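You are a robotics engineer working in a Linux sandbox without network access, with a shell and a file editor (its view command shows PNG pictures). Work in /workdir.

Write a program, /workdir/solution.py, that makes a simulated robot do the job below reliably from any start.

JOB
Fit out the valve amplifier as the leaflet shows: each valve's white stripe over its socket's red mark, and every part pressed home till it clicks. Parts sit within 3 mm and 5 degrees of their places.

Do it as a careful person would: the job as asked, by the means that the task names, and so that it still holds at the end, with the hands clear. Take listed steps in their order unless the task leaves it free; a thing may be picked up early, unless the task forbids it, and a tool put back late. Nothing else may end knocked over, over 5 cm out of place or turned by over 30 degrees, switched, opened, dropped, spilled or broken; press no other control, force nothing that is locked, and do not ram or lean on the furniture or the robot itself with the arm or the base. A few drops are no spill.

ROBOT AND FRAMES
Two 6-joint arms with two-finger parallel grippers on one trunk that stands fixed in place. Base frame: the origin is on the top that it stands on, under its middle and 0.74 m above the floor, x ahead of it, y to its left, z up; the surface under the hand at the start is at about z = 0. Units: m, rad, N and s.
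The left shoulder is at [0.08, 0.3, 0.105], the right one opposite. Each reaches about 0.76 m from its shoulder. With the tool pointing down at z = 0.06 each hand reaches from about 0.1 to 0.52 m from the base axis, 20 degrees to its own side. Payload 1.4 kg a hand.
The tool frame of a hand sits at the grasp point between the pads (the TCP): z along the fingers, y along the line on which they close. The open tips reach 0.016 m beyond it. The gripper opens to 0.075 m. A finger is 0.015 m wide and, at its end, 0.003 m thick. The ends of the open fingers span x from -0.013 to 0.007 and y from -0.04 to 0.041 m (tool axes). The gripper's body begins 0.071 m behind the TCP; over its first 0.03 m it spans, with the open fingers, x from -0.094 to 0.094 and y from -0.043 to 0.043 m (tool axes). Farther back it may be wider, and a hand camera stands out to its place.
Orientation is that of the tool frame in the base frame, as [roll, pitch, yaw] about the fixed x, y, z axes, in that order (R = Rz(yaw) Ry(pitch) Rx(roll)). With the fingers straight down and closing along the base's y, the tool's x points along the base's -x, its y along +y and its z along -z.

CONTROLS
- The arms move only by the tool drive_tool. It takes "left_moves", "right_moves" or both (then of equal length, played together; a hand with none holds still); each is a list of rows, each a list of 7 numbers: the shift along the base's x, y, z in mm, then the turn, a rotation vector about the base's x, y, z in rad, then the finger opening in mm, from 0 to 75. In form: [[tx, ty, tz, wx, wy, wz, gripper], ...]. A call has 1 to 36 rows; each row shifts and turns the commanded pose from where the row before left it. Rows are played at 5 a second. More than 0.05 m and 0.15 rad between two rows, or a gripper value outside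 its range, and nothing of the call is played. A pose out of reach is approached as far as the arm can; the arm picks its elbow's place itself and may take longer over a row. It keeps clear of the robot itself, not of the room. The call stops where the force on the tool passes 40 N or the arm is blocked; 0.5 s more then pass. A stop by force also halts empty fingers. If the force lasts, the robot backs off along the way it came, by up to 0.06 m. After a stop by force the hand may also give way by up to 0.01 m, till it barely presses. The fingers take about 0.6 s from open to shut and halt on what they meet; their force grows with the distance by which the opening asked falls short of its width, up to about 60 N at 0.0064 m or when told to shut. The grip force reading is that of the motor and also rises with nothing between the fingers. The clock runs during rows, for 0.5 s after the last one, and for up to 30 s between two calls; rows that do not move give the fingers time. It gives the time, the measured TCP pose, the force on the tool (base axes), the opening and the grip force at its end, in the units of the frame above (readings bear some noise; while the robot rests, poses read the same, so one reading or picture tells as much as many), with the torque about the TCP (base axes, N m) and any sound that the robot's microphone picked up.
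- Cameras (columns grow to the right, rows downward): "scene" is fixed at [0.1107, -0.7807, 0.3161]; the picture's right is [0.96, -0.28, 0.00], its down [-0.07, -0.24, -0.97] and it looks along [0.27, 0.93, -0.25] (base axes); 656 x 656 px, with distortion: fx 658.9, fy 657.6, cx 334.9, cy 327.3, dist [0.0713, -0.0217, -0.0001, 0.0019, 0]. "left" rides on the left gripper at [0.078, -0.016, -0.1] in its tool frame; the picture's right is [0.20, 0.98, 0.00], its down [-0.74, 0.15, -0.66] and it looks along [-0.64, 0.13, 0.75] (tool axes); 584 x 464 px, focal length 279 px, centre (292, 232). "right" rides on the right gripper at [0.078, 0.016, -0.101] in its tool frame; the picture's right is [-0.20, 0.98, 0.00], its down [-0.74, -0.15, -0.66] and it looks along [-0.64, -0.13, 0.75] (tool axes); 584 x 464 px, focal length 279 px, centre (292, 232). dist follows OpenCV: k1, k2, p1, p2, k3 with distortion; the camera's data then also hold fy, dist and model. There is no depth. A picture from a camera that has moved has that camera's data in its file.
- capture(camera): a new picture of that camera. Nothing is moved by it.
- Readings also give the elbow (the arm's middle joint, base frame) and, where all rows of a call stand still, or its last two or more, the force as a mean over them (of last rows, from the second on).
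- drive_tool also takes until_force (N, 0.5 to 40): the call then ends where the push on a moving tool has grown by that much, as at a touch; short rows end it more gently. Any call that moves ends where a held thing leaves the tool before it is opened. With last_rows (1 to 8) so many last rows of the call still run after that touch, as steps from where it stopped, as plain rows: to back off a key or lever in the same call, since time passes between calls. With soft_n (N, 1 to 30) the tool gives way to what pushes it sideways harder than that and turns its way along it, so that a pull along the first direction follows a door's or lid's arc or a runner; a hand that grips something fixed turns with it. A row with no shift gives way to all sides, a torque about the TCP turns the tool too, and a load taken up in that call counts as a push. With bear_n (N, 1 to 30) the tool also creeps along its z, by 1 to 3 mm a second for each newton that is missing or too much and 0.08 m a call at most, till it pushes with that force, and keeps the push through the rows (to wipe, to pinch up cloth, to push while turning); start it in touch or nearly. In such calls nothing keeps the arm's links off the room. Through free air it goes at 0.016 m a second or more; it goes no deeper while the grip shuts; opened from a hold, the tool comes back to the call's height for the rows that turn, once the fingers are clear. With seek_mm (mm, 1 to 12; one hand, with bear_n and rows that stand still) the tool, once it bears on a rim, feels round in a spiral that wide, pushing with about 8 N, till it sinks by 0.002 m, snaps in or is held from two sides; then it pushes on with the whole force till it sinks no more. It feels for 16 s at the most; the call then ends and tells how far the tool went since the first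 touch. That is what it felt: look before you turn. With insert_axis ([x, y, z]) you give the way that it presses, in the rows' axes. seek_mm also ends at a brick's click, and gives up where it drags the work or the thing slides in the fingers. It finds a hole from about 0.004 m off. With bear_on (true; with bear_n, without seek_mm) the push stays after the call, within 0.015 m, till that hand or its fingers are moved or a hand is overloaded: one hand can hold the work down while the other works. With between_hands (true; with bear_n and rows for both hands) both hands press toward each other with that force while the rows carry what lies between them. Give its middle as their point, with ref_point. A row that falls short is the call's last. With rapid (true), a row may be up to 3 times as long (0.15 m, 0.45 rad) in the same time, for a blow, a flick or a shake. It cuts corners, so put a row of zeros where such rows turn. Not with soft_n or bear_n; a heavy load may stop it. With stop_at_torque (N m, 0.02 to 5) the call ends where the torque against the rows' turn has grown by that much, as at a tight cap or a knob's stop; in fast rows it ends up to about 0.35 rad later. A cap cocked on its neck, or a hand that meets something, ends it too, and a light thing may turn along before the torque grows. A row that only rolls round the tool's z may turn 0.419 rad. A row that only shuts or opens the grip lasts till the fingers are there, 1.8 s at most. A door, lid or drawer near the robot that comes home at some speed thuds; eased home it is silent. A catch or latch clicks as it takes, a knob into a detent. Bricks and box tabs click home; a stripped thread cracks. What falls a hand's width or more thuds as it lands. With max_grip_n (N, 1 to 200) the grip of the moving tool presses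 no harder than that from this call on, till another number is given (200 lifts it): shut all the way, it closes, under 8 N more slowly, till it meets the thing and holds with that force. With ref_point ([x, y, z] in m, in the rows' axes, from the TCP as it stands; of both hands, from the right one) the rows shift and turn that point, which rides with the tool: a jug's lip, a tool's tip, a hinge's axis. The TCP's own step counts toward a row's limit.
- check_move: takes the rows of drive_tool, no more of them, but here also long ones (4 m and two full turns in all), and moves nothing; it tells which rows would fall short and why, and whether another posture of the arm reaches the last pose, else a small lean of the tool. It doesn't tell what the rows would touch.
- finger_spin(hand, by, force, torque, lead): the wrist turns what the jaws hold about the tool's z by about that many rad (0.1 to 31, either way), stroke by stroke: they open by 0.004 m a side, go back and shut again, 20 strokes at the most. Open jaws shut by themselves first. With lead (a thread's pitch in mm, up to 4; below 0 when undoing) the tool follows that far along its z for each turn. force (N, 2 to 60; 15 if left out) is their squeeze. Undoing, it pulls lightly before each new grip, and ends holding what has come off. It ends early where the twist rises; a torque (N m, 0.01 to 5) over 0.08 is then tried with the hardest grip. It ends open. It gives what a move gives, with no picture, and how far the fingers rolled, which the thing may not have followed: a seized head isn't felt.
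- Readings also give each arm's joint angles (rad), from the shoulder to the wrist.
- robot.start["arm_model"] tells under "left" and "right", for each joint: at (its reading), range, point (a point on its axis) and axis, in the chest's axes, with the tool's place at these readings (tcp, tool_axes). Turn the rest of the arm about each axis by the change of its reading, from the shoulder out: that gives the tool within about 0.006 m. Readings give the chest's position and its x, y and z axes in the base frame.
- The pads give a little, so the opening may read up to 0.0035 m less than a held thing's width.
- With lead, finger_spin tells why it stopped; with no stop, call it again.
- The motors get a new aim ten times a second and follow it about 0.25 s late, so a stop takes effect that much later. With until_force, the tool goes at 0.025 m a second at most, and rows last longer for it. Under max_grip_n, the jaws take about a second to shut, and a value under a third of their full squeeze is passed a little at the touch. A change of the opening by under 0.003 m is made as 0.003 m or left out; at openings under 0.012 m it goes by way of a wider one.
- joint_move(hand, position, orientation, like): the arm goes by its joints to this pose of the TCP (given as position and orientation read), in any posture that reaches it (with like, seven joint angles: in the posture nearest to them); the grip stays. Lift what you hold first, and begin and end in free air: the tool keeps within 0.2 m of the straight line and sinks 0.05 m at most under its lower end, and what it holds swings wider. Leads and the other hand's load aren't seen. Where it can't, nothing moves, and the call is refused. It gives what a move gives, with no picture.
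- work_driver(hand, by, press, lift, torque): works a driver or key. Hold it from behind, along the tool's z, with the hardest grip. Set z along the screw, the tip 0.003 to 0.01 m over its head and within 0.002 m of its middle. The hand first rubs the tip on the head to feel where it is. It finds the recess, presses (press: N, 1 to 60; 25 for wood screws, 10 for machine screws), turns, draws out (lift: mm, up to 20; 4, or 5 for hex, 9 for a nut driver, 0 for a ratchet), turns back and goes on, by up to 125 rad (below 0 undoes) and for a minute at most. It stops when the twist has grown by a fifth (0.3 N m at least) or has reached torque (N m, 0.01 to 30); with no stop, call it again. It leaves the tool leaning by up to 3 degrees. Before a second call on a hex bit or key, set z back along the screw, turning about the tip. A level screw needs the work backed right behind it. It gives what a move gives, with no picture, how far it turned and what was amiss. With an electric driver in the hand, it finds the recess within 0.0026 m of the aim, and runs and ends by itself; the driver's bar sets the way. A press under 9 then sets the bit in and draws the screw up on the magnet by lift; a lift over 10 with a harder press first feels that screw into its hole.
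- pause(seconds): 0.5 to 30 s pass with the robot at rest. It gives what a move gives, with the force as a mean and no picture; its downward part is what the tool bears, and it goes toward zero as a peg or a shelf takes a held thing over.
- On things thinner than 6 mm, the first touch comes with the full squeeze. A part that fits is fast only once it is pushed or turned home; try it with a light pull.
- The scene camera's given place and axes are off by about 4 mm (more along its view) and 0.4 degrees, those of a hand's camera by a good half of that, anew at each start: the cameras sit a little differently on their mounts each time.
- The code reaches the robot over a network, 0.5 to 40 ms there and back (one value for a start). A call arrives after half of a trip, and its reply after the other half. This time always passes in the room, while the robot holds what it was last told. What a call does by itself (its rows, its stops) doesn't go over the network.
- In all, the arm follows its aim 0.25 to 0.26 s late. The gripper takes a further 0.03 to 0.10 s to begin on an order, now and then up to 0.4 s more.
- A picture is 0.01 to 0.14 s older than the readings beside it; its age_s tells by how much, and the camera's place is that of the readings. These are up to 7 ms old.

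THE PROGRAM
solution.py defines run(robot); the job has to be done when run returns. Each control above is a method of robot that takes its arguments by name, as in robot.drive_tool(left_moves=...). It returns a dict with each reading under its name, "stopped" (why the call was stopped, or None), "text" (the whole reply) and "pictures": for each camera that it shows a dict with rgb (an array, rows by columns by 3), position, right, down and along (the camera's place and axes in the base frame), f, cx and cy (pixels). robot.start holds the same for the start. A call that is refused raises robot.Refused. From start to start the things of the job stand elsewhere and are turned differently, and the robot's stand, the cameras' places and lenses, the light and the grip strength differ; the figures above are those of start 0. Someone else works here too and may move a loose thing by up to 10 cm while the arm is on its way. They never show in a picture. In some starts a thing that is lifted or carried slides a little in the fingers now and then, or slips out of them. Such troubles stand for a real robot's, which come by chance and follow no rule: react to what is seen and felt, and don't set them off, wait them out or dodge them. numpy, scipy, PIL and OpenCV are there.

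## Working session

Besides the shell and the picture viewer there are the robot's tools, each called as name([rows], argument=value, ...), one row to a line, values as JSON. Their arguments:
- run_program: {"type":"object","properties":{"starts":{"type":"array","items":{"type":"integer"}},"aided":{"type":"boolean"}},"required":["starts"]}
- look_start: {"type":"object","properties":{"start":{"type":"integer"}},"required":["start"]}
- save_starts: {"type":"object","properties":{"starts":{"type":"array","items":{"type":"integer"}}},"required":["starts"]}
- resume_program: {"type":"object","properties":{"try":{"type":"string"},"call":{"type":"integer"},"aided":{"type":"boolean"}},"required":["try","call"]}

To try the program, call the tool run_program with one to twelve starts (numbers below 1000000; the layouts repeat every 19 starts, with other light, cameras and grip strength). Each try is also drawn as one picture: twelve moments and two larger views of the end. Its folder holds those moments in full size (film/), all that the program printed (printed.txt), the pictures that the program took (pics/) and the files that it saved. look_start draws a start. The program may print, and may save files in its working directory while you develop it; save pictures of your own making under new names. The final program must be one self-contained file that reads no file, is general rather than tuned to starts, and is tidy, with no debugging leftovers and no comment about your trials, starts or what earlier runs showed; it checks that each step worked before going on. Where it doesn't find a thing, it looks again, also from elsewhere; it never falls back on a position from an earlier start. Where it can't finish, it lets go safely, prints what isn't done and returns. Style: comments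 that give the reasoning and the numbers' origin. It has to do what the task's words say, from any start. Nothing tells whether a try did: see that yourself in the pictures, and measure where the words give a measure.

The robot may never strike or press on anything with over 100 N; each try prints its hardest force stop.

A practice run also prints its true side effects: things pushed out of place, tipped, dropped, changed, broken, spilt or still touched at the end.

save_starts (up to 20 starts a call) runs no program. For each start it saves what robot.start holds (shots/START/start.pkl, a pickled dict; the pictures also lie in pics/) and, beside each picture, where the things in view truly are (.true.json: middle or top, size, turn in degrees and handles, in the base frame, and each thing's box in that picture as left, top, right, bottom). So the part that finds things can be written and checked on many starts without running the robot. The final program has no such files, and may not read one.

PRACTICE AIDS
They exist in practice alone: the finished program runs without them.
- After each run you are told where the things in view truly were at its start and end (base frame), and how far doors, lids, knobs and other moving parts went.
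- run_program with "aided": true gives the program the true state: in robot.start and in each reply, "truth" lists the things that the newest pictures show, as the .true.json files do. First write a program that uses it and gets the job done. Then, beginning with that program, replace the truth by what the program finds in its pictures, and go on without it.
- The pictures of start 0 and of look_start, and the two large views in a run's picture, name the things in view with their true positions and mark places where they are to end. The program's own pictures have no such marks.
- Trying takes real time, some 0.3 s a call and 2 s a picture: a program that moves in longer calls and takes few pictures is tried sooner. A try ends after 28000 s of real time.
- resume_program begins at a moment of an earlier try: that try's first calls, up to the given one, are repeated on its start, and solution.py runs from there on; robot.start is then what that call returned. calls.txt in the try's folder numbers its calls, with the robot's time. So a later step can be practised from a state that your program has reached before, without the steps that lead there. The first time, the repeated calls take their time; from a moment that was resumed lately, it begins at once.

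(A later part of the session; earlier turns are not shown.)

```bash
        count = np.argmax(np.r_[slack[0] > 0 or seed is not None, slack[1:] > 0.04, False] == 0)
        if not count:
            raise Trouble(f"the {arm.side} arm does not reach")
        gaps = room.gap(joints[:count])
        ladders.append((joints[:count], int(np.argmax(np.minimum(gaps, margin + 8 * MM) - 0.01 * lifts[:count]))))
    for extra in (0, 2, 5):
        (start, up), (end, down) = [(joints, min(rung + extra, len(joints) - 1)) for joints, rung in ladders]
        route = room.route(start[up], end[down], margin)
        if route:
            if up:
                arm.go(raised(arm.place(), lifts[up]))
            arm.follow(route)
            if down:
                arm.go(goal)
            return
    raise Trouble(f"the {arm.side} arm has no free way")


def park(cell, arm):
    if length(arm.place()[:3, 3] - arm.parking[:3, 3]) > 30 * MM:
        travel(cell, arm, arm.parking)
'''
open(p,'w').write(s)

p='/workdir/src/j_grasp.py'; s=open(p).read()
a=s.index("class Grasp:")
s=s[:a]+'''def hover_height(cell, foot, step):
    """How far a hand has to rise from holding a part at foot to be above all loose parts."""
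    top = max(thing.place()[2, 3] + thing.kind.height * MM for thing in cell.loose())
    return top + 32 * MM - foot[2, 3] - step.grip


def pick_costs(cell, arm, thing, step, foot):
    return grasp_costs(cell, arm, foot, step.grip, hover_height(cell, foot, step), step.opening, [thing])


def seat_costs(cell, arm, thing, step):
    seat = cell.amplifier.place() @ step.seat
    costs = grasp_costs(cell, arm, seat, step.grip, step.clear + 25 * MM, step.release, [thing], FIRM)
    # The camera is on the side that the hand comes from, and should have a valve's stripe in view.
    return costs + ((TILTS - step.tilt) / (45 * DEG)) ** 2 + 0.3 * step.keyed * (np.sin(HEADINGS) < 0.5)


class Grasp:
    """The best way for an arm to take a part from one place to another, given their costs.

    The headings count from the yaw of the part and of the other place. A valve keeps its heading.
    """

    def __init__(self, arm, picks, puts, keyed):
        costs = picks + (puts if keyed else puts.min(1, keepdims=True))
        row, column = np.unravel_index(np.argmin(costs), costs.shape)
        self.arm, self.cost, self.tilt, self.heading = arm, costs[row, column], TILTS[row, 0], HEADINGS[0, column]
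        self.put_heading = self.heading if keyed else HEADINGS[0, np.argmin(puts[row])]


def twists(arm, picks, seats, step):
    """The ways to turn a valve on its stand before it is taken: cost in all, angle, grasp."""
    for stroke in range(-17, 19):
        sweep = np.max([np.roll(picks, -k * np.sign(stroke), 1) for k in range(abs(stroke) + 1)], 0)
        grasp = Grasp(arm, sweep, ((TILTS - step.tilt) / (45 * DEG)) ** 2, True)
        yield grasp.cost / 2 + (np.roll(picks, -stroke, 1) + seats).min(), stroke * HEADINGS[0, 1], grasp
'''
open(p,'w').write(s)
EOF
git -C /workdir status >/dev/null 2>&1 || (git init -q . && printf 'runs\nshots\ntmp\nstart0\n*.pyc\n' > .gitignore); rm -f src/l_search.py src/m_find.py
cat > src/k_search.py <<'EOF'


# ---------------------------------------------------------------- looking for things

def area_of(low, high, pitch):
    x, y = np.meshgrid(*(np.arange(a, b + pitch / 2, pitch) for a, b in zip(low, high)), indexing="ij")
    return np.stack([x, y, np.zeros_like(x)], -1)


# The part of the table that the hands reach, and the part that both of them reach.
TABLE, MIDDLE = ((-0.14, -0.5), (0.62, 0.52)), ((0.14, -0.22), (0.5, 0.32))


def lookouts(arm):
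    """Tool poses all round an arm's foot, high enough to pass over what stands on the table."""
    around, out, turn, tilt = (grid.ravel() for grid in np.meshgrid(
        arm.sign * np.arange(-120, 41, 16) * DEG, [0.14, 0.2, 0.26, 0.32], np.arange(-90, 91, 30) * DEG,
        np.array([-22, -8, 6, 20]) * DEG))
    return poses(arm.base + np.c_[out * np.cos(around), out * np.sin(around), np.full(len(out), 0.195)],
                 tool_turn(around + turn, tilt))


def scan(cell, picture, maps, kind, grid, yaw=0.0, thing=None, block=16):
    """Scores a kind's outline at each point of a grid: the share on edges, and the share in view."""
    out = np.zeros((2, *grid.shape[:2]))
    back = inverse(picture.camera())
    for i in range(0, grid.shape[0], block):
        for k in range(0, grid.shape[1], block):
            points = grid[i:i + block, k:k + block]
            some = apply(back, points[::5, ::5] + 0.02 * UP)
            if not (picture.shows(picture.pixels(some)) & (length(some) < 0.6)).any():
                continue
            # Within a block the outline hardly changes, so that of its middle is shifted about.
            place = upright(*points.mean((0, 1)), yaw)
            eye = inverse(back @ place)[:3, 3]
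            table, whole = cell.outline(kind, place, picture.neighbour, thing)(eye), Outline(eye)
            kind.draw(whole)
            thin = 1 + len(table) // 130
            shifts = (points - place[:3, 3]).reshape(-1, 3) @ back[:3, :3].T
            scores = np.reshape(maps.score(table[::thin], back @ place, shifts), (2, *points.shape[:2]))
            out[:, i:i + block, k:k + block] = scores * thin / whole.table()[:, 9].sum()
    return out


def amplifier_in(cell, picture):
    """The amplifier's pose, if the picture shows it well. The camera may still be degrees off."""
    grid, yaws, maps = area_of(*MIDDLE, 8 * MM), np.arange(0, 360, 6) * DEG, EdgeMaps(picture, 4)
    found, in_sight = np.swapaxes([scan(cell, picture, maps, AMPLIFIER, grid, yaw, cell.amplifier) for yaw in yaws], 0, 1)
    scores, fits = found / (in_sight + 0.3), []
    for _ in range(4):
        turn, i, k = np.unravel_index(np.argmax(scores), scores.shape)
        place = upright(*grid[i, k], yaws[turn])
        outline = cell.outline(AMPLIFIER, place, picture.neighbour, cell.amplifier)
        fits.append((search_outline(picture, outline, inverse(picture.camera()) @ place, spread_of(10, 3)), place))
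        scores[(np.abs(wrap(yaws - yaws[turn])) < 0.4)[:, None, None] & (length(grid - grid[i, k]) < 0.04)] = 0
    # The amplifier's outline turned by half a turn has a share of up to 0.56.
    fit, place = max(fits, key=lambda pair: pair[0].found * pair[0].share)
    return place if fit.share > 0.63 and fit.found > 150 else None


def stripe_in(cell, picture, valve):
    """How far a valve's white stripe stands out in a picture (about 1 if clearly), and its yaw."""
    kind, camera = valve.kind, picture.camera()
    outline = cell.outline(kind, valve.place(), picture.neighbour, valve)
    fit = search_outline(picture, outline, inverse(camera) @ valve.place(), spread_of(3, np.array([0.7, 0.7, 0.1])))
    angles = np.arange(0, 360, 2) * DEG
    out = np.c_[np.sin(angles), -np.cos(angles), np.zeros(len(angles))]
    points = MM * (kind.radius * out[:, None] + np.linspace(3, kind.base - 3, 7)[:, None] * UP)
    pixels = picture.pixels(apply(fit.place, points))
    others = [screen.moved(thing.place()) for thing in cell.things if thing is not valve for screen in thing.kind.screens]
    clear = ~hidden(others, camera[:3, 3], apply(valve.place(), points[:, 3])) & picture.shows(pixels).all(1)
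    clear &= out @ unit(inverse(fit.place)[:3, 3]) > 0.25
    # White is bright in all three colours, and the stripe is 14 degrees wide and runs all the way up.
    white = np.quantile(picture.sample(pixels).min(-1), 0.25, axis=1)
    beside = np.maximum(np.roll(white, 9), np.roll(white, -9))
    contrast = (white - beside) / (beside + 30) * clear * np.roll(clear, 9) * np.roll(clear, -9) * fit.good
    best = np.argmax(contrast)
    weights = np.maximum(contrast - contrast[best] / 2, 0) * (out @ out[best] > 0.9) + 1e-9
    return contrast[best], yaw_of(valve.place()) + np.angle(weights @ np.exp(1j * angles))


class Search:
    """The pictures taken since the parts last moved, and what they show."""

    def __init__(self, cell):
        self.cell, self.pictures, self.maps, self.scans = cell, [], {}, {}
        self.grid = area_of(*TABLE, 3 * MM)

    @staticmethod
    def clarity(arm, camera, points, screens=()):
        """How well each point shows from a camera pose: 1 up to 0.3 m, 0 out of sight."""
        seen = apply(inverse(camera), points)
        shows = arm.blank.shows(arm.blank.pixels(seen), 15) & ~hidden(screens, camera[:3, 3], points)
        return shows * np.minimum(0.3 / length(seen), 1) ** 3

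    def look_at(self, points, weights=1.0, arms=None):
        """Takes a picture from a new side, of as many as can be of the points least seen so far."""
        cell, points = self.cell, points.reshape(-1, 3)
        screens = [screen.moved(thing.place()) for thing in cell.things for screen in thing.kind.screens]
        need = weights * np.ones(len(points))
        for picture in self.pictures:
            need *= 0.25 ** self.clarity(picture.arm, picture.camera(), points, screens)
        eyes = np.reshape([picture.camera()[:3, 3] for picture in self.pictures], (-1, 3))

        def worth(view, screens=()):
            arm, tool = view
            camera = tool @ arm.lens.value
            return need @ self.clarity(arm, camera, points, screens) * length(eyes - camera[:3, 3]).min(initial=0.1)
        views = []
        for arm in arms or cell.arms:
            tools = lookouts(arm)
            joints, slack = arm.solve(tools)
            free = np.flatnonzero(slack > 0.12)
            free = free[Room(cell, arm, 0.0, postures=cell.other(arm).parked).gap(joints[free]) > 18 * MM]
            views += [(arm, tool) for tool in tools[free]]
        arm, tool = max(sorted(views, key=worth)[-60:], key=lambda view: worth(view, screens))
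        park(cell, cell.other(arm))
        arm.order = 0.0
        travel(cell, arm, tool)
        self.pictures.append(Shot(cell, arm))
        return self.pictures[-1]

    def amplifier(self):
        """Finds the amplifier, and calibrates each arm by two views of it."""
        cell, amplifier = self.cell, self.cell.amplifier
        deck = area_of((-0.11, -0.08), (0.11, 0.08), 0.04) + AMPLIFIER.DECK * MM * UP
        if not amplifier or cell.measure(self.look_at(apply(amplifier.place(), deck)), amplifier).share < 0.55:
            for _ in range(8):
                place = amplifier_in(cell, self.look_at(area_of(*MIDDLE, 0.04) + 0.05 * UP))
                if place is not None:
                    break
            else:
                raise Trouble("the amplifier is not to be seen")
            spread = spread_of(np.array([20, 20, 0.3]), np.array([0.1, 0.1, 6]))
            amplifier = cell.amplifier = amplifier or cell.add(AMPLIFIER, place, spread)
            cell.belief.reset(amplifier.own, place, spread)
            cell.measure(self.pictures[-1], amplifier, least=0.6)
        for arm in sorted(cell.arms, key=lambda arm: arm is not self.pictures[-1].arm):
            for _ in range(6):
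                if arm.calibrations < 2:
                    picture = self.look_at(apply(amplifier.place(), deck), arms=[arm])
                    arm.calibrations += cell.measure(picture, amplifier, least=0.6).good
            if arm.calibrations < 2:
                raise Trouble(f"the {arm.side} hand's camera does not make out the amplifier")

    def evidence(self, kind):
        """For each point of the table, what all pictures together say for a kind standing there."""
        grid, total = self.grid + kind.stands * MM * UP, 0.0
        for picture in self.pictures:
            if (kind, picture) not in self.scans:
                maps = self.maps.setdefault(picture, EdgeMaps(picture, 2))
                found, in_sight = scan(self.cell, picture, maps, kind, grid)
                # The pictures may disagree by some millimetres.
                excess = cv2.dilate(found - kind.chance * in_sight, np.ones((5, 5)))
                self.scans[kind, picture] = excess * np.minimum(0.35 / length(grid - picture.camera()[:3, 3]), 1) ** 2
            total = total + self.scans[kind, picture]
        taken = Room.POST[:1] + [solid for thing in self.cell.things for solid in thing.solids()]
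        for solid in taken:
            total[solid.distance(grid + 0.01 * UP) < (kind.widest - 4) * MM] = 0
        return cv2.blur(total, (3, 3))

    def part(self, kind):
        """Looks till one more part of a kind stands out, closer where there may be one."""
        cell, table = self.cell, area_of(*TABLE, 0.04).reshape(-1, 3)
        out = np.min([length(table - arm.base) for arm in cell.arms], 0)
        table = table[(0.08 < out) & (out < 0.52)]
        for _ in range(16):
            evidence = self.evidence(kind)
            best = np.unravel_index(np.argmax(evidence), evidence.shape)
            spot = self.grid[best] + kind.stands * MM * UP
            # Other things gather up to 0.15.
            if evidence[best] > 0.3:
                break
            picture = self.look_at(np.vstack([table, spot + kind.height * MM / 2 * UP]),
                                   np.r_[np.ones(len(table)), 1000 * evidence[best]])
            cell.measure(picture, cell.amplifier, least=0.6)
        else:
            raise Trouble(f"no {kind.name} is to be seen")
        keyed = isinstance(kind, Valve)
        thing = cell.add(kind, pose(spot), spread_of(np.array([5, 5, 0.4 if keyed else 2]), 0.2))
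        views = sorted(self.pictures, key=lambda picture: -self.scans[kind, picture][best])[:3]
        for picture in views:
            cell.measure(picture, thing)
        if keyed:
            cell.add(STAND, raised(thing.place(), -STAND.height * MM), spread_of(3, 0.2))
        return thing

    def stripe(self, valve):
        """Finds a valve's yaw. A gleam may pass for the stripe in one picture, but not in two."""
        cell, sightings = self.cell, {}
        around = np.arange(0, 360, 30) * DEG
        points = apply(valve.place(), MM * np.c_[20 * np.cos(around), 20 * np.sin(around), np.full(12, 6)])
        for _ in range(8):
            for picture in self.pictures:
                if picture not in sightings:
                    sightings[picture] = stripe_in(cell, picture, valve)
            contrast, yaws = np.array(list(sightings.values())).T
            agree = np.abs(wrap(yaws[:, None] - yaws)) < 10 * DEG
            votes = agree @ np.clip(contrast - 0.2, 0, 0.5)
            if votes.max() > 0.7:
                chosen = agree[np.argmax(votes)] & (contrast > 0.2)
                yaw = np.angle(contrast[chosen] @ np.exp(1j * yaws[chosen]))
                valve.own.value = upright(*valve.place()[:3, 3], yaw)
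                cell.belief.reset(valve.own, valve.own.value, spread_of(np.array([2, 2, 0.4]), np.array([0.2, 0.2, 4])))
                for picture in np.array(list(sightings))[chosen]:
                    cell.measure(picture, valve)
                return
            guess = yaws[np.argmax(votes)] - math.pi / 2 - yaw_of(valve.place())
            self.look_at(points, 1 + 100 * votes.max() * (np.cos(around - guess) > 0.8))
        raise Trouble(f"the stripe of a {valve.kind.name} is not to be seen")


def survey(cell, steps):
    """Finds the amplifier and the parts for these steps, whatever was believed before."""
    for arm in cell.arms:
        park(cell, arm)
    cell.things = [thing for thing in cell.things if thing is cell.amplifier or thing.bearer]
    search = Search(cell)
    search.amplifier()
    # The parts that are easiest to tell come first, so that they can't be taken for the others.
    for kind in (GUARD, LARGE_VALVE, SMALL_VALVE, CAN, BRASS_KNOB, SILVER_KNOB):
        for step in steps:
            if step.kind is kind:
                search.part(kind)
    for thing in cell.loose():
        if isinstance(thing.kind, Valve):
            search.stripe(thing)
EOF
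python3 - <<'EOF'
p='/workdir/src/h_cell.py'; s=open(p).read()
s=s.replace("def measure(self, picture, thing, jump=None):","def measure(self, picture, thing, jump=None, least=0.0):")
s=s.replace('''        if fit.good:
            self.belief.learn(seen, unknowns, fit, noise)''','''        fit.good &= fit.share >= least
        if fit.good:
            self.belief.learn(seen, unknowns, fit, noise)''')
open(p,'w').write(s)
p='/workdir/src/g_arm.py'; s=open(p).read()
s=s.replace("self.order, self.load = WIDE_OPEN, None","self.order, self.load, self.calibrations = WIDE_OPEN, None, 0")
open(p,'w').write(s)
p='/workdir/src/d_things.py'; s=open(p).read()
s=s.replace("# and its cores what hides its own edges.\n","# and its cores what hides its own edges. A loose part stands at the height \"stands\": on a ring on\n# a tray, or else on a tray (4 mm) or the table. Its outline scores up to \"chance\" on other things.\n")
s=s.replace("    PINS = 14.0\n","    PINS, stands, chance = 14.0, 19.0, 0.2\n")
s=s.replace('    name, height, widest = "guard", 116.0, 24.7\n','    name, height, widest, stands, chance = "guard", 116.0, 24.7, 3.0, 0.2\n')
s=s.replace('''or a knob."""

''','''or a knob."""

    stands, chance = 2.0, 0.3

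''')
open(p,'w').write(s)
EOF
rm src/k_task.py; cat > src/l_task.py <<'EOF'


# ---------------------------------------------------------------- taking and putting down

def heading_of(tool):
    return math.atan2(-tool[0, 1], tool[1, 1])


def in_hand_spread(thing, shift, turn):
    """Deviations in tool axes, about the TCP."""
    tool = inverse(thing.own.value)
    return spread_of(np.array(shift), np.array(turn), tool[:3, 3], tool[:3, :3])


def slide_spread(thing):
    """A part slides between the pads along their faces, and turns about the line they close on."""
    return in_hand_spread(thing, (4, 0.3, 4), (1.5, 6, 1.5))


# A part that was shoved by about this much is still made out at a glance.
SHOVE = spread_of(np.array([8, 8, 0.5]), np.array([0.2, 0.2, 6]))


def take(cell, thing, step, grasp, lift=30 * MM):
    arm = grasp.arm

    def hold(height):
        foot = thing.place()
        return pose(foot[:3, 3] + (step.grip + height) * UP, tool_turn(yaw_of(foot) + grasp.heading, grasp.tilt))

    def check():
        picture = Shot(cell, arm)
        if not cell.measure(picture, thing, SHOVE).good:
            raise Trouble(f"the {thing.kind.name} is not where it was")
        return picture
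    park(cell, cell.other(arm))
    above, arm.order = hover_height(cell, thing.place(), step), step.opening
    travel(cell, arm, hold(above))
    picture = check()
    for other in cell.loose():
        if other is not thing:
            cell.measure(picture, other)
    arm.go(hold(above - 10 * MM))
    arm.go(hold(8 * MM))
    check()
    arm.settle(hold(0), np.zeros(3), 1.2 * MM)
    own, thing.home = inverse(arm.place()) @ thing.place(), thing.place()
    arm.fingers(0)
    if not arm.grips(thing.kind):
        arm.fingers(step.opening)
        raise Trouble(f"the fingers missed the {thing.kind.name}")
    # The pads centre the part between them.
    own[1, 3] -= apply(own, step.grip * UP)[1]
    thing.bearer, thing.own.value, arm.load = arm, own, thing
    cell.belief.reset(thing.own, own, in_hand_spread(thing, (1.5, 0.6, 1.5), (2.5, 2.5, 1.0)))
    arm.go(raised(arm.place(), lift))
    cell.measure(Shot(cell, arm), thing, slide_spread(thing))


def let_go(cell, arm, step):
    """Opens the fingers, with the part still believed to be where the hand had it."""
    thing, place = arm.load, arm.load.place()
    arm.load, thing.bearer = None, None
    cell.belief.reset(thing.own, upright(*place[:3, 3], yaw_of(place)), spread_of(1.5, np.array([0.2, 0.2, 2])))
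    arm.fingers(step.release)


def withdraw(arm, step):
    arm.go(raised(arm.place(), (step.kind.height + 28) * MM - step.grip))


def put_down(cell, arm, step, place):
    """Sets the part, which is right above a place, down there till it bears, and lets go."""
    thing = arm.load
    arm.settle(raised(place, 3 * MM) @ inverse(thing.own.value), thing.own.value[:3, 3], 1.2 * MM)
    start = arm.chain.tool(arm.read)
    for _ in range(3):
        arm.push(start, 4.0, 4)
    arm.ease_off(start)
    let_go(cell, arm, step)
    withdraw(arm, step)


def carry_to(cell, arm, step, place):
    hold = inverse(arm.load.own.value)
    travel(cell, arm, raised(place, 30 * MM) @ hold)
    cell.measure(Shot(cell, arm), arm.load, slide_spread(arm.load))
    put_down(cell, arm, step, place)


def twist(cell, valve, step, angle, grasp):
    """Turns a valve on its stand, lifted so little that its pins stay in the ring."""
    take(cell, valve, step, grasp, lift=4 * MM)
    count = math.ceil(abs(angle) / (30 * DEG))
    for done in range(1, count + 1):
        place = valve.home @ upright(0, 0, 0, angle * done / count)
        grasp.arm.go(raised(place, 4 * MM) @ inverse(valve.own.value))
    put_down(cell, grasp.arm, step, place)
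    cell.measure(Shot(cell, grasp.arm), valve, SHOVE)


def bare_spots(cell):
    """Places between the arms where a picture shows a plain surface, the plainest first."""
    spots = area_of((0.11, -0.2), (0.35, 0.2), 0.03).reshape(-1, 3)
    for solid in Room.POST[:1] + [solid for thing in cell.things for solid in thing.solids()]:
        spots = spots[solid.distance(spots + 0.01 * UP) > 0.055]
    disc = area_of((-0.04, -0.04), (0.04, 0.04), 0.005).reshape(-1, 3)
    points = spots[:, None] + disc[length(disc) < 0.042]
    search, roughness = Search(cell), np.full(len(spots), np.inf)
    for _ in range(2):
        picture = search.look_at(spots)
        pixels = picture.pixels(apply(inverse(picture.camera()), points))
        colours = picture.sample(pixels)
        hues = colours / (colours.sum(-1, keepdims=True) + 30)
        rough = colours.std(1).mean(-1) / (colours.mean((1, 2)) + 10) + 10 * hues.std(1).mean(-1)
        roughness = np.where(picture.shows(pixels).all(1), np.minimum(rough, roughness), roughness)
    return spots[[i for i in np.argsort(roughness)[:16] if roughness[i] < 0.2]]


def relay(cell, thing, step, picks, seats):
    """Sets a part down where an arm that can seat it has a better hold of it."""
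    ways = []
    for spot in map(pose, bare_spots(cell)):
        there = {arm: pick_costs(cell, arm, thing, step, spot) for arm in cell.arms}
        onward = min(Grasp(arm, there[arm], seats[arm], False).cost for arm in cell.arms)
        for arm in cell.arms:
            grasp = Grasp(arm, picks[arm], there[arm], False)
            ways.append((grasp.cost + onward + 0.02 * len(ways), grasp, spot))
    cost, grasp, spot = min(ways, key=lambda way: way[0], default=(np.inf, None, None))
    if np.isfinite(cost):
        take(cell, thing, step, grasp)
        carry_to(cell, grasp.arm, step, spot @ upright(0, 0, 0, grasp.put_heading - grasp.heading))
        cell.measure(Shot(cell, grasp.arm), thing, SHOVE)
EOF
cat > src/m_seat.py <<'EOF'


# ---------------------------------------------------------------- seating a part

class Seating:
    """Brings the part in an arm's hand home, watched by both hands' cameras."""

    def __init__(self, cell, arm, step, heading):
        self.cell, self.arm, self.step, self.heading = cell, arm, step, heading
        self.thing, self.eyes, self.clicks = arm.load, [arm], cell.clicks

    def place(self, height, aside=(0, 0, 0)):
        """The part's pose at a height above its seat; aside is in x, y and yaw."""
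        yaw = 0.0 if self.step.keyed else self.heading - heading_of(inverse(self.thing.own.value))
        return self.cell.amplifier.place() @ self.step.seat @ upright(*aside[:2], height, yaw + aside[2])

    def goal(self, height, aside=(0, 0, 0)):
        return self.place(height, aside) @ inverse(self.thing.own.value)

    def offset(self):
        """The part's pose, from its seat."""
        return inverse(self.cell.amplifier.place() @ self.step.seat) @ self.thing.place()

    def unknowns(self):
        return self.thing.unknowns() + self.cell.amplifier.unknowns()

    def depth(self):
        return self.step.mouth - self.offset()[2, 3]

    def clicked(self):
        return self.cell.clicks > self.clicks

    def look(self, play):
        cell, thing = self.cell, self.thing
        cell.belief.loosen(thing.own, play ** 2 * in_hand_spread(thing, (1, 0.2, 1), (1, 2, 1)))
        found = expected = 0.0
        for arm in self.eyes:
            picture = Shot(cell, arm)
            for other in [cell.amplifier] + cell.fitted():
                fit = cell.measure(picture, other)
                found, expected = found + fit.found, expected + fit.expected
            cell.measure(picture, thing, slide_spread(thing) if arm is self.arm else None)
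        if expected > 80 and found < 0.33 * expected:
            raise Trouble("the amplifier is not where it was")

    def call_helper(self):
        helper, step = self.cell.other(self.arm), self.step
        heights = step.clear + 30 * MM, 0.0, step.mouth + 4 * MM
        postures = self.arm.solve(np.array([self.goal(height) for height in heights]), self.arm.joints())[0]
        view = side_view(self.cell, helper, self.thing, self.place(heights[-1]), postures)
        if view is not None:
            helper.order = 0.0
            travel(self.cell, helper, view)
            self.eyes.append(helper)

    def note_rim(self):
        """A part that rests on the rim tells its height, which one camera alone judges worst."""
        resting = self.offset()
        resting[2, 3] = self.step.mouth - 0.5 * MM
        touch = Fit(resting, np.diag([0, 0, 1, 0, 0, 0]) / MM ** 2, np.zeros(6))
        self.cell.belief.loosen(self.thing.own, in_hand_spread(self.thing, (0.7, 0.1, 0.7), (0.3, 0.3, 0.3)))
        self.cell.belief.learn(self.offset, self.unknowns(), touch, np.zeros((6, 6)))

    def enter(self):
        """Sets the part down on its mouth, again and again, till it sinks in.

        Dragging it about would only bend the soft wrist. Each landing is a little off by chance,
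        and what the landings have in common is trimmed away. Later ones spiral outward.
        """
        arm, step, trim = self.arm, self.step, np.zeros(3)
        for attempt in range(24):
            if attempt % 3 == 0:
                arm.go(self.goal(step.mouth + 5 * MM, trim), pace=6 * MM)
                self.look(0.4)
            wide = math.sqrt(max(attempt - 4, 0))
            spot = wide * np.array([0.55 * MM * math.cos(2.4 * attempt), 0.55 * MM * math.sin(2.4 * attempt),
                                    step.keyed * DEG * math.sin(1.9 * attempt)])
            aims = arm.aims_for([self.goal(step.mouth + z * MM, spot + trim) for z in (5, 5, 3.5, 2, 0.5, -1)])
            arm.play(np.vstack([np.linspace(arm.aim, aims[0], 4)[1:-1], aims, aims[-1] + arm.lead(arm.read, 1.0)]))
            landing, start = self.offset(), arm.chain.tool(arm.read)
            arm.push(start, 7.0, 4)
            if self.depth() > 1.0 * MM:
                arm.push(start, 12.0, 3)
                if self.depth() > step.sunk or self.clicked():
                    return start
                arm.push(start, 7.0, 2)
            self.note_rim()
            trim[:2] -= 0.5 * (landing[:2, 3] - spot[:2])
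        raise Trouble(f"the {step.name} does not find its way in")

    def press(self, start):
        """Pushes harder step by step till the part clicks, then eases off."""
        for force in np.arange(16.0, FIRM, 4):
            if self.clicked() or self.arm.push(start, force, 3):
                break
        self.arm.ease_off(start)

    def regrip(self):
        """Lets a part that is jammed in its guide right itself, and takes it anew."""
        arm, thing = self.arm, self.thing
        self.look(1.0)
        place = self.place(self.offset()[2, 3])
        hold = pose(place[:3, 3] + self.step.grip * UP, arm.place()[:3, :3])
        let_go(self.cell, arm, self.step)
        arm.settle(hold, np.zeros(3), 1.0 * MM)
        arm.fingers(0)
        if not arm.grips(thing.kind):
            arm.fingers(self.step.release)
            raise Trouble(f"the fingers missed the {self.step.name}")
        thing.bearer, thing.own.value, arm.load = arm, inverse(arm.place()) @ place, thing
        self.cell.belief.reset(thing.own, thing.own.value, in_hand_spread(thing, (1.5, 0.6, 1.5), (2, 2, 1.5)))

    def run(self):
        cell, arm, thing, step = self.cell, self.arm, self.thing, self.step
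        travel(cell, arm, self.goal(step.clear + 25 * MM))
        self.call_helper()
        self.look(1.0)
        arm.settle(self.goal(step.clear + 8 * MM), thing.own.value[:3, 3], 1.2 * MM)
        for _ in range(3):
            self.press(self.enter())
            if not self.clicked():
                self.regrip()
                self.press(arm.chain.tool(arm.read))
            if self.clicked():
                break
        else:
            raise Trouble(f"the {step.name} does not click")
        yaw = yaw_of(self.offset())
        let_go(cell, arm, step)
        thing.bearer = cell.amplifier
        cell.belief.reset(thing.own, step.seat @ upright(0, 0, 0, yaw), spread_of(0.3, np.array([0.4, 0.4, 2])))
        withdraw(arm, step)
EOF
cat > src/n_job.py <<'EOF'


# ---------------------------------------------------------------- the job

def wake(cell):
    """Lifts the hands out from among the parts, and measures where their cameras sit."""
    for arm in cell.arms:
        here = arm.place()[:3, 3]
        # The wrist can't keep the fingers plumb that high up, so they swing outward on the way.
        arm.go(pose([*here[:2], 0.24], tool_turn(bearing(arm, here), 32 * DEG)), pace=25 * MM)
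    for arm in cell.arms:
        park(cell, arm)
        if not cell.find_fingers(arm):
            arm.go(arm.parking @ upright(0, 0, 0, 40 * DEG * arm.sign))
            cell.find_fingers(arm)
            arm.go(arm.parking)


def choose(cell, step):
    """The part for a step and the best way to hold it, turned or set elsewhere first if need be."""
    for last in (False, False, True):
        ways = []
        for thing in [thing for thing in cell.loose() if thing.kind is step.kind]:
            picks = {arm: pick_costs(cell, arm, thing, step, thing.place()) for arm in cell.arms}
            seats = {arm: seat_costs(cell, arm, thing, step) for arm in cell.arms}
            ways += [(Grasp(arm, picks[arm], seats[arm], step.keyed), thing, picks, seats) for arm in cell.arms]
        # Of two alike parts the nearer one comes first, since it stands in the way of the other.
        grasp, thing, picks, seats = min(ways, key=lambda way: min(way[0].cost, 99) + 3 * way[1].place()[0, 3])
        if step.keyed:
            cost, angle, turning = min((way for arm in cell.arms for way in twists(arm, picks[arm], seats[arm], step)),
                                       key=lambda way: way[0])
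        else:
            cost = min(costs.min() for costs in seats.values()) + 0.5
        if last or grasp.cost <= cost + 1.5:
            break
        if step.keyed:
            twist(cell, thing, step, angle, turning)
        else:
            relay(cell, thing, step, picks, seats)
    if not np.isfinite(grasp.cost):
        raise Trouble(f"no hand can bring the {step.name} to its place")
    return thing, grasp


def fit_part(cell, step):
    thing, grasp = choose(cell, step)
    take(cell, thing, step, grasp)
    Seating(cell, grasp.arm, step, grasp.put_heading).run()


def empty_hands(cell, step):
    """Puts a part that is still held back where it came from."""
    for arm in cell.arms:
        if arm.load:
            if not arm.load.place()[2, 3] > 0.2:
                arm.go(raised(arm.place(), 20 * MM))
            park(cell, cell.other(arm))
            carry_to(cell, arm, step, arm.load.home)


def run(robot):
    cell, steps, setbacks = Cell(robot), leaflet(), 0
    wake(cell)
    while steps and setbacks < 6:
        try:
            empty_hands(cell, steps[0])
            survey(cell, steps)
            while steps:
                fit_part(cell, steps[0])
                steps.pop(0)
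        except (Trouble, robot.Refused) as trouble:
            setbacks += 1
            print(f"At the {steps[0].name}: {trouble}.")
    for arm in cell.arms:
        park(cell, arm)
    print("Not done: " + ", ".join(step.name for step in steps) if steps else "All parts have clicked home.")
EOF
python3 - <<'EOF'
p='/workdir/src/j_grasp.py'; s=open(p).read()
s=s.replace('''        self.keyed = isinstance(kind, Valve)
''','''        self.keyed = isinstance(kind, Valve)
        # Under 12 N a valve sinks 7 mm into its holes and the others 12 mm or more; on a rim, 2 mm.
        self.sunk = (4.5 if self.keyed else 8) * MM
''').replace("deck + 3), 19, 12, 12, 20)","deck + 3), 20, 12, 12, 15)")
open(p,'w').write(s)
EOF
cat > exp/dev.py <<'EOF'
import pickle, time as _time, traceback
np.set_printoptions(precision=1,suppress=True,linewidth=200)
_LOG=open('log.txt','w')
def say(*a): print(*a,file=_LOG,flush=True)
def overlay(picture,items,S=2,gamma=0.7):
    im=cv2.resize(((picture.rgb[...,::-1]/255)**gamma*255).astype(np.uint8),None,fx=S,fy=S,interpolation=cv2.INTER_CUBIC)
    for table,place in items:
        s=EdgeSearch(picture,table,place,3)
        if not len(s.points): continue
        gap,tr=s.pull(s.shift(place),0.8)
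        for p,t in zip(s.pixels,tr):
            cv2.circle(im,tuple(np.rint(((p+0.5)*S-0.5)*8).astype(int)),8,(0,255,0) if t>0.6 else (0,0,255),-1,cv2.LINE_AA,3)
    return np.ascontiguousarray(im[::-1,::-1])
U6=np.array([1e3]*3+[57.3]*3)
class Spy:
    def __init__(s,robot): s.r=robot; s.Refused=robot.Refused; s.start=robot.start; s.n=0; s.truth=robot.start.get('truth'); s.pics=[]; s.calls=[]; s.last=robot.start
    def __getattr__(s,name):
        def call(**k):
            r=getattr(s.r,name)(**k); s.n+=1
            if r.get('truth'): s.truth=r['truth']
            s.calls.append((name,k,r))
            if name=='capture': s.pics.append((s.n,k['camera'],r,s.last))
            else:
                s.last=r
                h='left' if 'left_moves' in k or k.get('hand')=='left' else 'right'
                extra={a:b for a,b in r.items() if not a.startswith(('left_','right_','chest')) and 'joints allow' not in a and a not in('text','time','truth','pictures','stops so far') and b}
                say('  #%d'%s.n,h[0],len(k.get(h+'_moves',[])),np.array(r[h+'_position'])*1e3,'F',np.array(r.get(h+'_mean force',r[h+'_wrist_force'])),'w%.1f'%(r[h+'_gripper_width']*1e3),extra or '')
            return r
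        return call
    def save(s): pickle.dump(s.pics,open('log.pkl','wb')); pickle.dump([(n,k,r) for n,k,r in s.calls if n!='capture'],open('moves.pkl','wb'))
NAMES={'amplifier':'valve amplifier','large valve':'large valve','small valve':'small valve','guard':'valve guard','shield can':'shield can','brass knob':'balance knob','silver knob':'volume knob'}
def true_place(t,kind):
    z=t['foot_top_z'][0]+(0.014 if isinstance(kind,Valve) else 0)
    return upright(*t['centre'][:2],z,t['yaw']*DEG)
def truth_of(cell,thing):
    c=[t for t in cell.robot.truth or [] if t['name']==NAMES.get(thing.kind.name)]
    if not c: return None
    return min(c,key=lambda t: length(np.array(t['centre'][:2])-thing.place()[:2,3]))
def fmt(P): return '%s y%.1f l%.1f'%(P[:3,3]*1e3,yaw_of(P)/DEG,lean_of(P)/DEG)
def from_truth(cell):
    out={}
    for kind in (AMPLIFIER,LARGE_VALVE,SMALL_VALVE,GUARD,CAN,BRASS_KNOB,SILVER_KNOB):
        out[kind]=[cell.add(kind,true_place(t,kind),spread_of(np.array([0.4,0.4,0.4]),np.array([0.2,0.2,1 if kind is not GUARD else 3]))) for t in sorted(cell.robot.truth,key=lambda t:t['centre'][0]) if t['name']==NAMES[kind.name]]
    return out
#HOOKS
def hook(owner,name,after=None,before=None):
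    old=owner[name] if isinstance(owner,dict) else getattr(owner,name)
    def new(*a,**k):
        if before: before(*a,**k)
        r=old(*a,**k)
        if after: after(r,*a,**k)
        return r
    if isinstance(owner,dict): owner[name]=new
    else: setattr(owner,name,new)
G=globals(); DEV={}
def _pre(cell,p,t,*a,**k): DEV['was']=inverse(p.camera())@t.place(); DEV['cell']=cell
def _m(f,cell,p,t,*a,**k):
    tr=truth_of(cell,t) if t.kind.name in NAMES else None
    rel=''; step=DEV.get('step')
    if isinstance(t.bearer,Arm) and step is not None:
        rel='rel '+fmt(inverse(cell.amplifier.place()@step.seat)@t.place())
        ta=truth_of(cell,cell.amplifier)
        if ta: DEV['amp']=true_place(ta,AMPLIFIER)
        if tr and 'amp' in DEV: rel+=' T '+str((inverse(DEV['amp']@step.seat)@true_place(tr,t.kind))[:3,3]*1e3)+' y%.0f l%s'%(wrap(tr['yaw']*DEG-yaw_of(DEV['amp']))/DEG,tr['tilt'])
    elif tr: rel=fmt(t.place())+' | T %s %s %s'%(np.rint(np.array(tr['centre'][:2]+tr['foot_top_z'][:1])*1e3),tr['yaw'],tr['tilt'])
    else: rel=fmt(t.place())
    if f.found>0: say('  see #%d'%p.n,p.arm.side[0],t.kind.name[:9],'%.2f %.0f'%(f.share,f.found),'' if f.good else 'BAD','sur',step_between(DEV['was'],f.place)*U6,rel)
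    p.items=getattr(p,'items',[])+[(cell.outline(t.kind,t.place(),p.neighbour,t)(inverse(f.place)[:3,3]),f.place)]
    if DEV.get('shown') is not None and DEV['shown'] is not p: flush()
    DEV['shown']=p
def flush():
    p=DEV.get('shown')
    if p is not None: cv2.imwrite('ov_%03d.jpg'%p.n,overlay(p,p.items))
hook(Cell,'measure',_m,_pre)
hook(Shot,'__init__',lambda r,s,cell,arm:setattr(s,'n',cell.robot.n))
hook(Cell,'find_fingers',lambda r,c,a:say('fingers',a.side,r))
hook(G,'fit_part',before=lambda cell,step:(DEV.update(step=step),say('=====',step.name,'t=%.0f'%cell.state['time'])))
hook(G,'take',before=lambda cell,thing,step,g,**k:say('== take',g.arm.side,'cost %.1f tilt %.0f heading %.0f put %.0f'%(g.cost,g.tilt/DEG,g.heading/DEG,g.put_heading/DEG)))
hook(G,'twist',before=lambda cell,v,step,angle,g:say('== twist',angle/DEG))
hook(G,'bare_spots',lambda r,cell:say('== relay spots',len(r),r[:4,:2].ravel()*1e3))
hook(G,'side_view',lambda r,*a:r is None and say('== no helper'))
hook(G,'amplifier_in',lambda r,c,p:say('== amp',None if r is None else fmt(r)))
hook(G,'stripe_in',lambda r,c,p,v:r[0]>0.1 and say('  stripe #%d'%p.n,v.kind.name[:5],'%.0f %.2f %.0f'%(v.place()[0,3]*1e3,r[0],wrap(r[1])/DEG)))
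def _ev(r,s,kind):
    i=np.unravel_index(np.argmax(r),r.shape); say('  evid',kind.name[:6],len(s.pictures),'%.2f'%r[i],s.grid[i][:2]*1e3)
hook(Search,'evidence',_ev)
hook(Seating,'note_rim',before=lambda s:say('   rim',fmt(s.offset()),'depth %.1f'%(s.depth()*1e3)))
hook(Seating,'enter',lambda r,s:say('   in',fmt(s.offset()),'depth %.1f'%(s.depth()*1e3)))
hook(Seating,'regrip',before=lambda s:say('== regrip'))
hook(Trouble,'__init__',before=lambda s,*a:say('== TROUBLE',a,[f.name for f in traceback.extract_stack()[4:-2] if f.name!='new']))
_run=run
def run(robot):
    robot=Spy(robot); t=_time.process_time()
    try: _run(robot)
    finally:
        robot.save(); flush(); say('== cpu %.0f'%(_time.process_time()-t))
EOF
cat > exp/sim.py <<'EOF'
from lib import *
from t2 import truth
def say(*a): print(*a)
_d=open('/workdir/exp/dev.py').read(); exec(_d[_d.index('U6='):_d.index('#HOOKS')])
class Fake:
    def __init__(s,n):
        s.start=pickle.load(open(f'/workdir/shots/{n}/start.pkl','rb')); s.truth=truth(n)
        if not any(t['name']=='balance knob' for t in s.truth):
            v=[t for t in s.truth if t['name']=='small valve'][0]; a=(v['yaw']+90)*DEG
            s.truth.append(dict(name='balance knob',centre=[v['centre'][0]-0.075*math.cos(a),v['centre'][1]-0.075*math.sin(a),0.014],foot_top_z=[0.004,0.024],yaw=0))
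def make(n):
    cell=Cell(Fake(n)); T=from_truth(cell); cell.amplifier=T[AMPLIFIER][0]
    for v in T[LARGE_VALVE]+T[SMALL_VALVE]: cell.add(STAND,upright(*v.place()[:2,3],0.004),spread_of(0.4,0.2))
    for arm in cell.arms: arm.read=arm.parked[0]
    return cell,T
if __name__=='__main__':
  import time,lib
  for n in range(int(sys.argv[1]),19,2):
    cell,T=make(n); out=[]; t=time.time()
    def twist(cell,v,step,angle,g): out.append('tw%d'%round(angle/DEG)); v.own.value=v.own.value@upright(0,0,0,angle)
    def relay(cell,thing,step,picks,seats):
        out.append('relay(%.1f %.1f)'%(min(p.min() for p in picks.values()),min(p.min() for p in seats.values()))); thing.own.value=pose([0.14,-0.05,0])
    lib.twist=twist; lib.relay=relay
    for step in leaflet():
        try: thing,g=choose(cell,step)
        except Trouble as e: out.append(str(e)); continue
        arm=g.arm; helper=cell.other(arm); seat=cell.amplifier.place()@step.seat
        goals=np.array([pose(seat[:3,3]+(step.grip+h)*UP,tool_turn(g.put_heading+yaw_of(seat),g.tilt)) for h in (step.clear+0.03,0,step.mouth+0.004)])
        v=side_view(cell,helper,thing,raised(seat,step.mouth+0.004),arm.solve(goals)[0])
        gap=Room(cell,arm,step.release,[thing],seat[:3,3]).gap(arm.solve(goals)[0]).min()
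        out.append('%s%.1f t%d g%d%s'%(g.arm.side[0],g.cost,round(g.tilt/DEG),min(gap*1e3,99),'' if v is not None else ' NOH'))
        thing.bearer=cell.amplifier; thing.own.value=step.seat
    print(n,'|'.join(out),'%.0fs'%(time.time()-t),flush=True)
EOF
cd exp; export OMP_NUM_THREADS=1; (python3 sim.py 0 > ../tmp/o0.txt 2>&1 &  python3 sim.py 1 > ../tmp/o1.txt 2>&1; wait); cat ../tmp/o0.txt ../tmp/o1.txt | sort -n
```

```text
0 l0.1 t40 g25|l0.0 t30 g24|l0.9 t25 g13|r0.8 t40 g8|r0.5 t40 g10|r0.5 t40 g10|l1.1 t0 g7|relay(0.0 1.1)|l1.1 t0 g7 13s
1 l0.0 t30 g29|l0.0 t30 g25|l1.2 t60 g10|l0.8 t40 g8|l0.5 t40 g10|r0.5 t40 g10|l1.5 t-10 g6|r1.5 t-10 g6 12s
2 tw80|l0.3 t35 g24|l1.4 t30 g10|l0.9 t25 g13|r0.8 t40 g8|r0.5 t40 g10|r0.5 t40 g10|l2.0 t5 g3|r1.2 t0 g7 15s
3 l1.3 t50 g23|tw-110|l0.3 t30 g26|l0.7 t25 g18|l0.8 t40 g8|l0.5 t40 g10|l0.6 t50 g10|l2.1 t5 g3|relay(0.0 1.2)|l1.2 t5 g7 14s
4 l0.0 t30 g32|l0.0 t30 g32|l0.4 t55 g14|r0.8 t40 g8|r0.5 t45 g10|r0.5 t40 g10|l1.2 t0 g7|relay(0.0 1.5)|l1.5 t-10 g6 14s
5 l0.0 t30 g32|l0.0 t30 g32|l0.4 t55 g14|r0.8 t40 g8|r0.6 t50 g10|r0.5 t40 g10|l1.2 t0 g7|relay(inf 1.4)|l1.4 t0 g7 13s
6 l0.0 t30 g29|l0.0 t30 g25|l0.4 t55 g14|l0.8 t40 g8|l0.5 t40 g10|r0.5 t40 g10|l2.5 t45 g7|r1.7 t-15 g6 12s
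7 l0.0 t30 g29|l0.0 t30 g25|l0.4 t55 g14|l0.8 t40 g8|l0.5 t40 g10|r0.5 t45 g10|l1.6 t-15 g6|r1.7 t-15 g6 12s
8 l0.0 t30 g32|l0.0 t30 g25|l0.4 t55 g14|r0.8 t40 g8|r0.5 t40 g10|r0.5 t40 g10|l1.6 t-10 g6|r2.3 t5 g2 13s
9 l1.8 t25 g22|l0.8 t50 g22|l1.2 t25 g13|r0.8 t40 g8|r0.5 t40 g10|r0.5 t45 g10|l2.2 t10 g2|r1.5 t-5 g6 13s
10 l0.0 t35 g27|l0.0 t30 g24|l1.1 t25 g13|l0.8 t40 g8|l0.5 t40 g10|r0.5 t40 g10|l1.1 t0 g7|l1.4 t0 g7 13s
11 l0.0 t30 g29|l0.0 t30 g24|l0.4 t50 g13|r0.8 t40 g8|r0.5 t40 g10|r0.5 t40 g10|l1.7 t-15 g6|r1.2 t0 g7 13s
12 l0.0 t30 g29|l0.0 t30 g20|l0.4 t25 g18|r0.9 t45 g8|l0.6 t50 g10|r0.6 t50 g10|l1.1 t0 g7|l1.2 t0 g7 11s
13 l0.0 t30 g29|l0.0 t30 g24|l0.4 t55 g14|r0.8 t40 g8|r0.5 t40 g10|r0.5 t40 g10|l2.4 t-20 g6|r1.2 t0 g7 13s
14 l1.1 t50 g22|l1.5 t30 g22|l0.7 t25 g13|r0.8 t40 g8|r0.5 t40 g10|r0.5 t40 g10|relay(0.0 1.1)|r1.2 t0 g7|r1.7 t-15 g6 14s
15 l0.0 t35 g27|l0.0 t30 g24|l0.3 t25 g18|r0.8 t40 g8|r0.5 t45 g10|r0.6 t50 g10|l1.1 t0 g7|l1.6 t-10 g6 12s
16 l0.1 t40 g25|l0.0 t30 g24|l0.6 t25 g13|r0.8 t40 g8|r0.5 t40 g10|r0.5 t40 g10|l1.1 t0 g7|r2.6 t40 g2 13s
17 l1.0 t50 g22|l0.4 t45 g22|l0.6 t25 g13|r0.8 t40 g8|r0.5 t40 g10|r0.5 t40 g10|l2.2 t10 g2|r1.5 t-10 g6 12s
18 l0.0 t30 g29|l0.0 t30 g24|l0.4 t55 g14|r0.8 t40 g8|r0.7 t55 g10|r0.5 t40 g10|l2.1 t-15 g6|r1.4 t-5 g6 12sbash: git: command not found
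```

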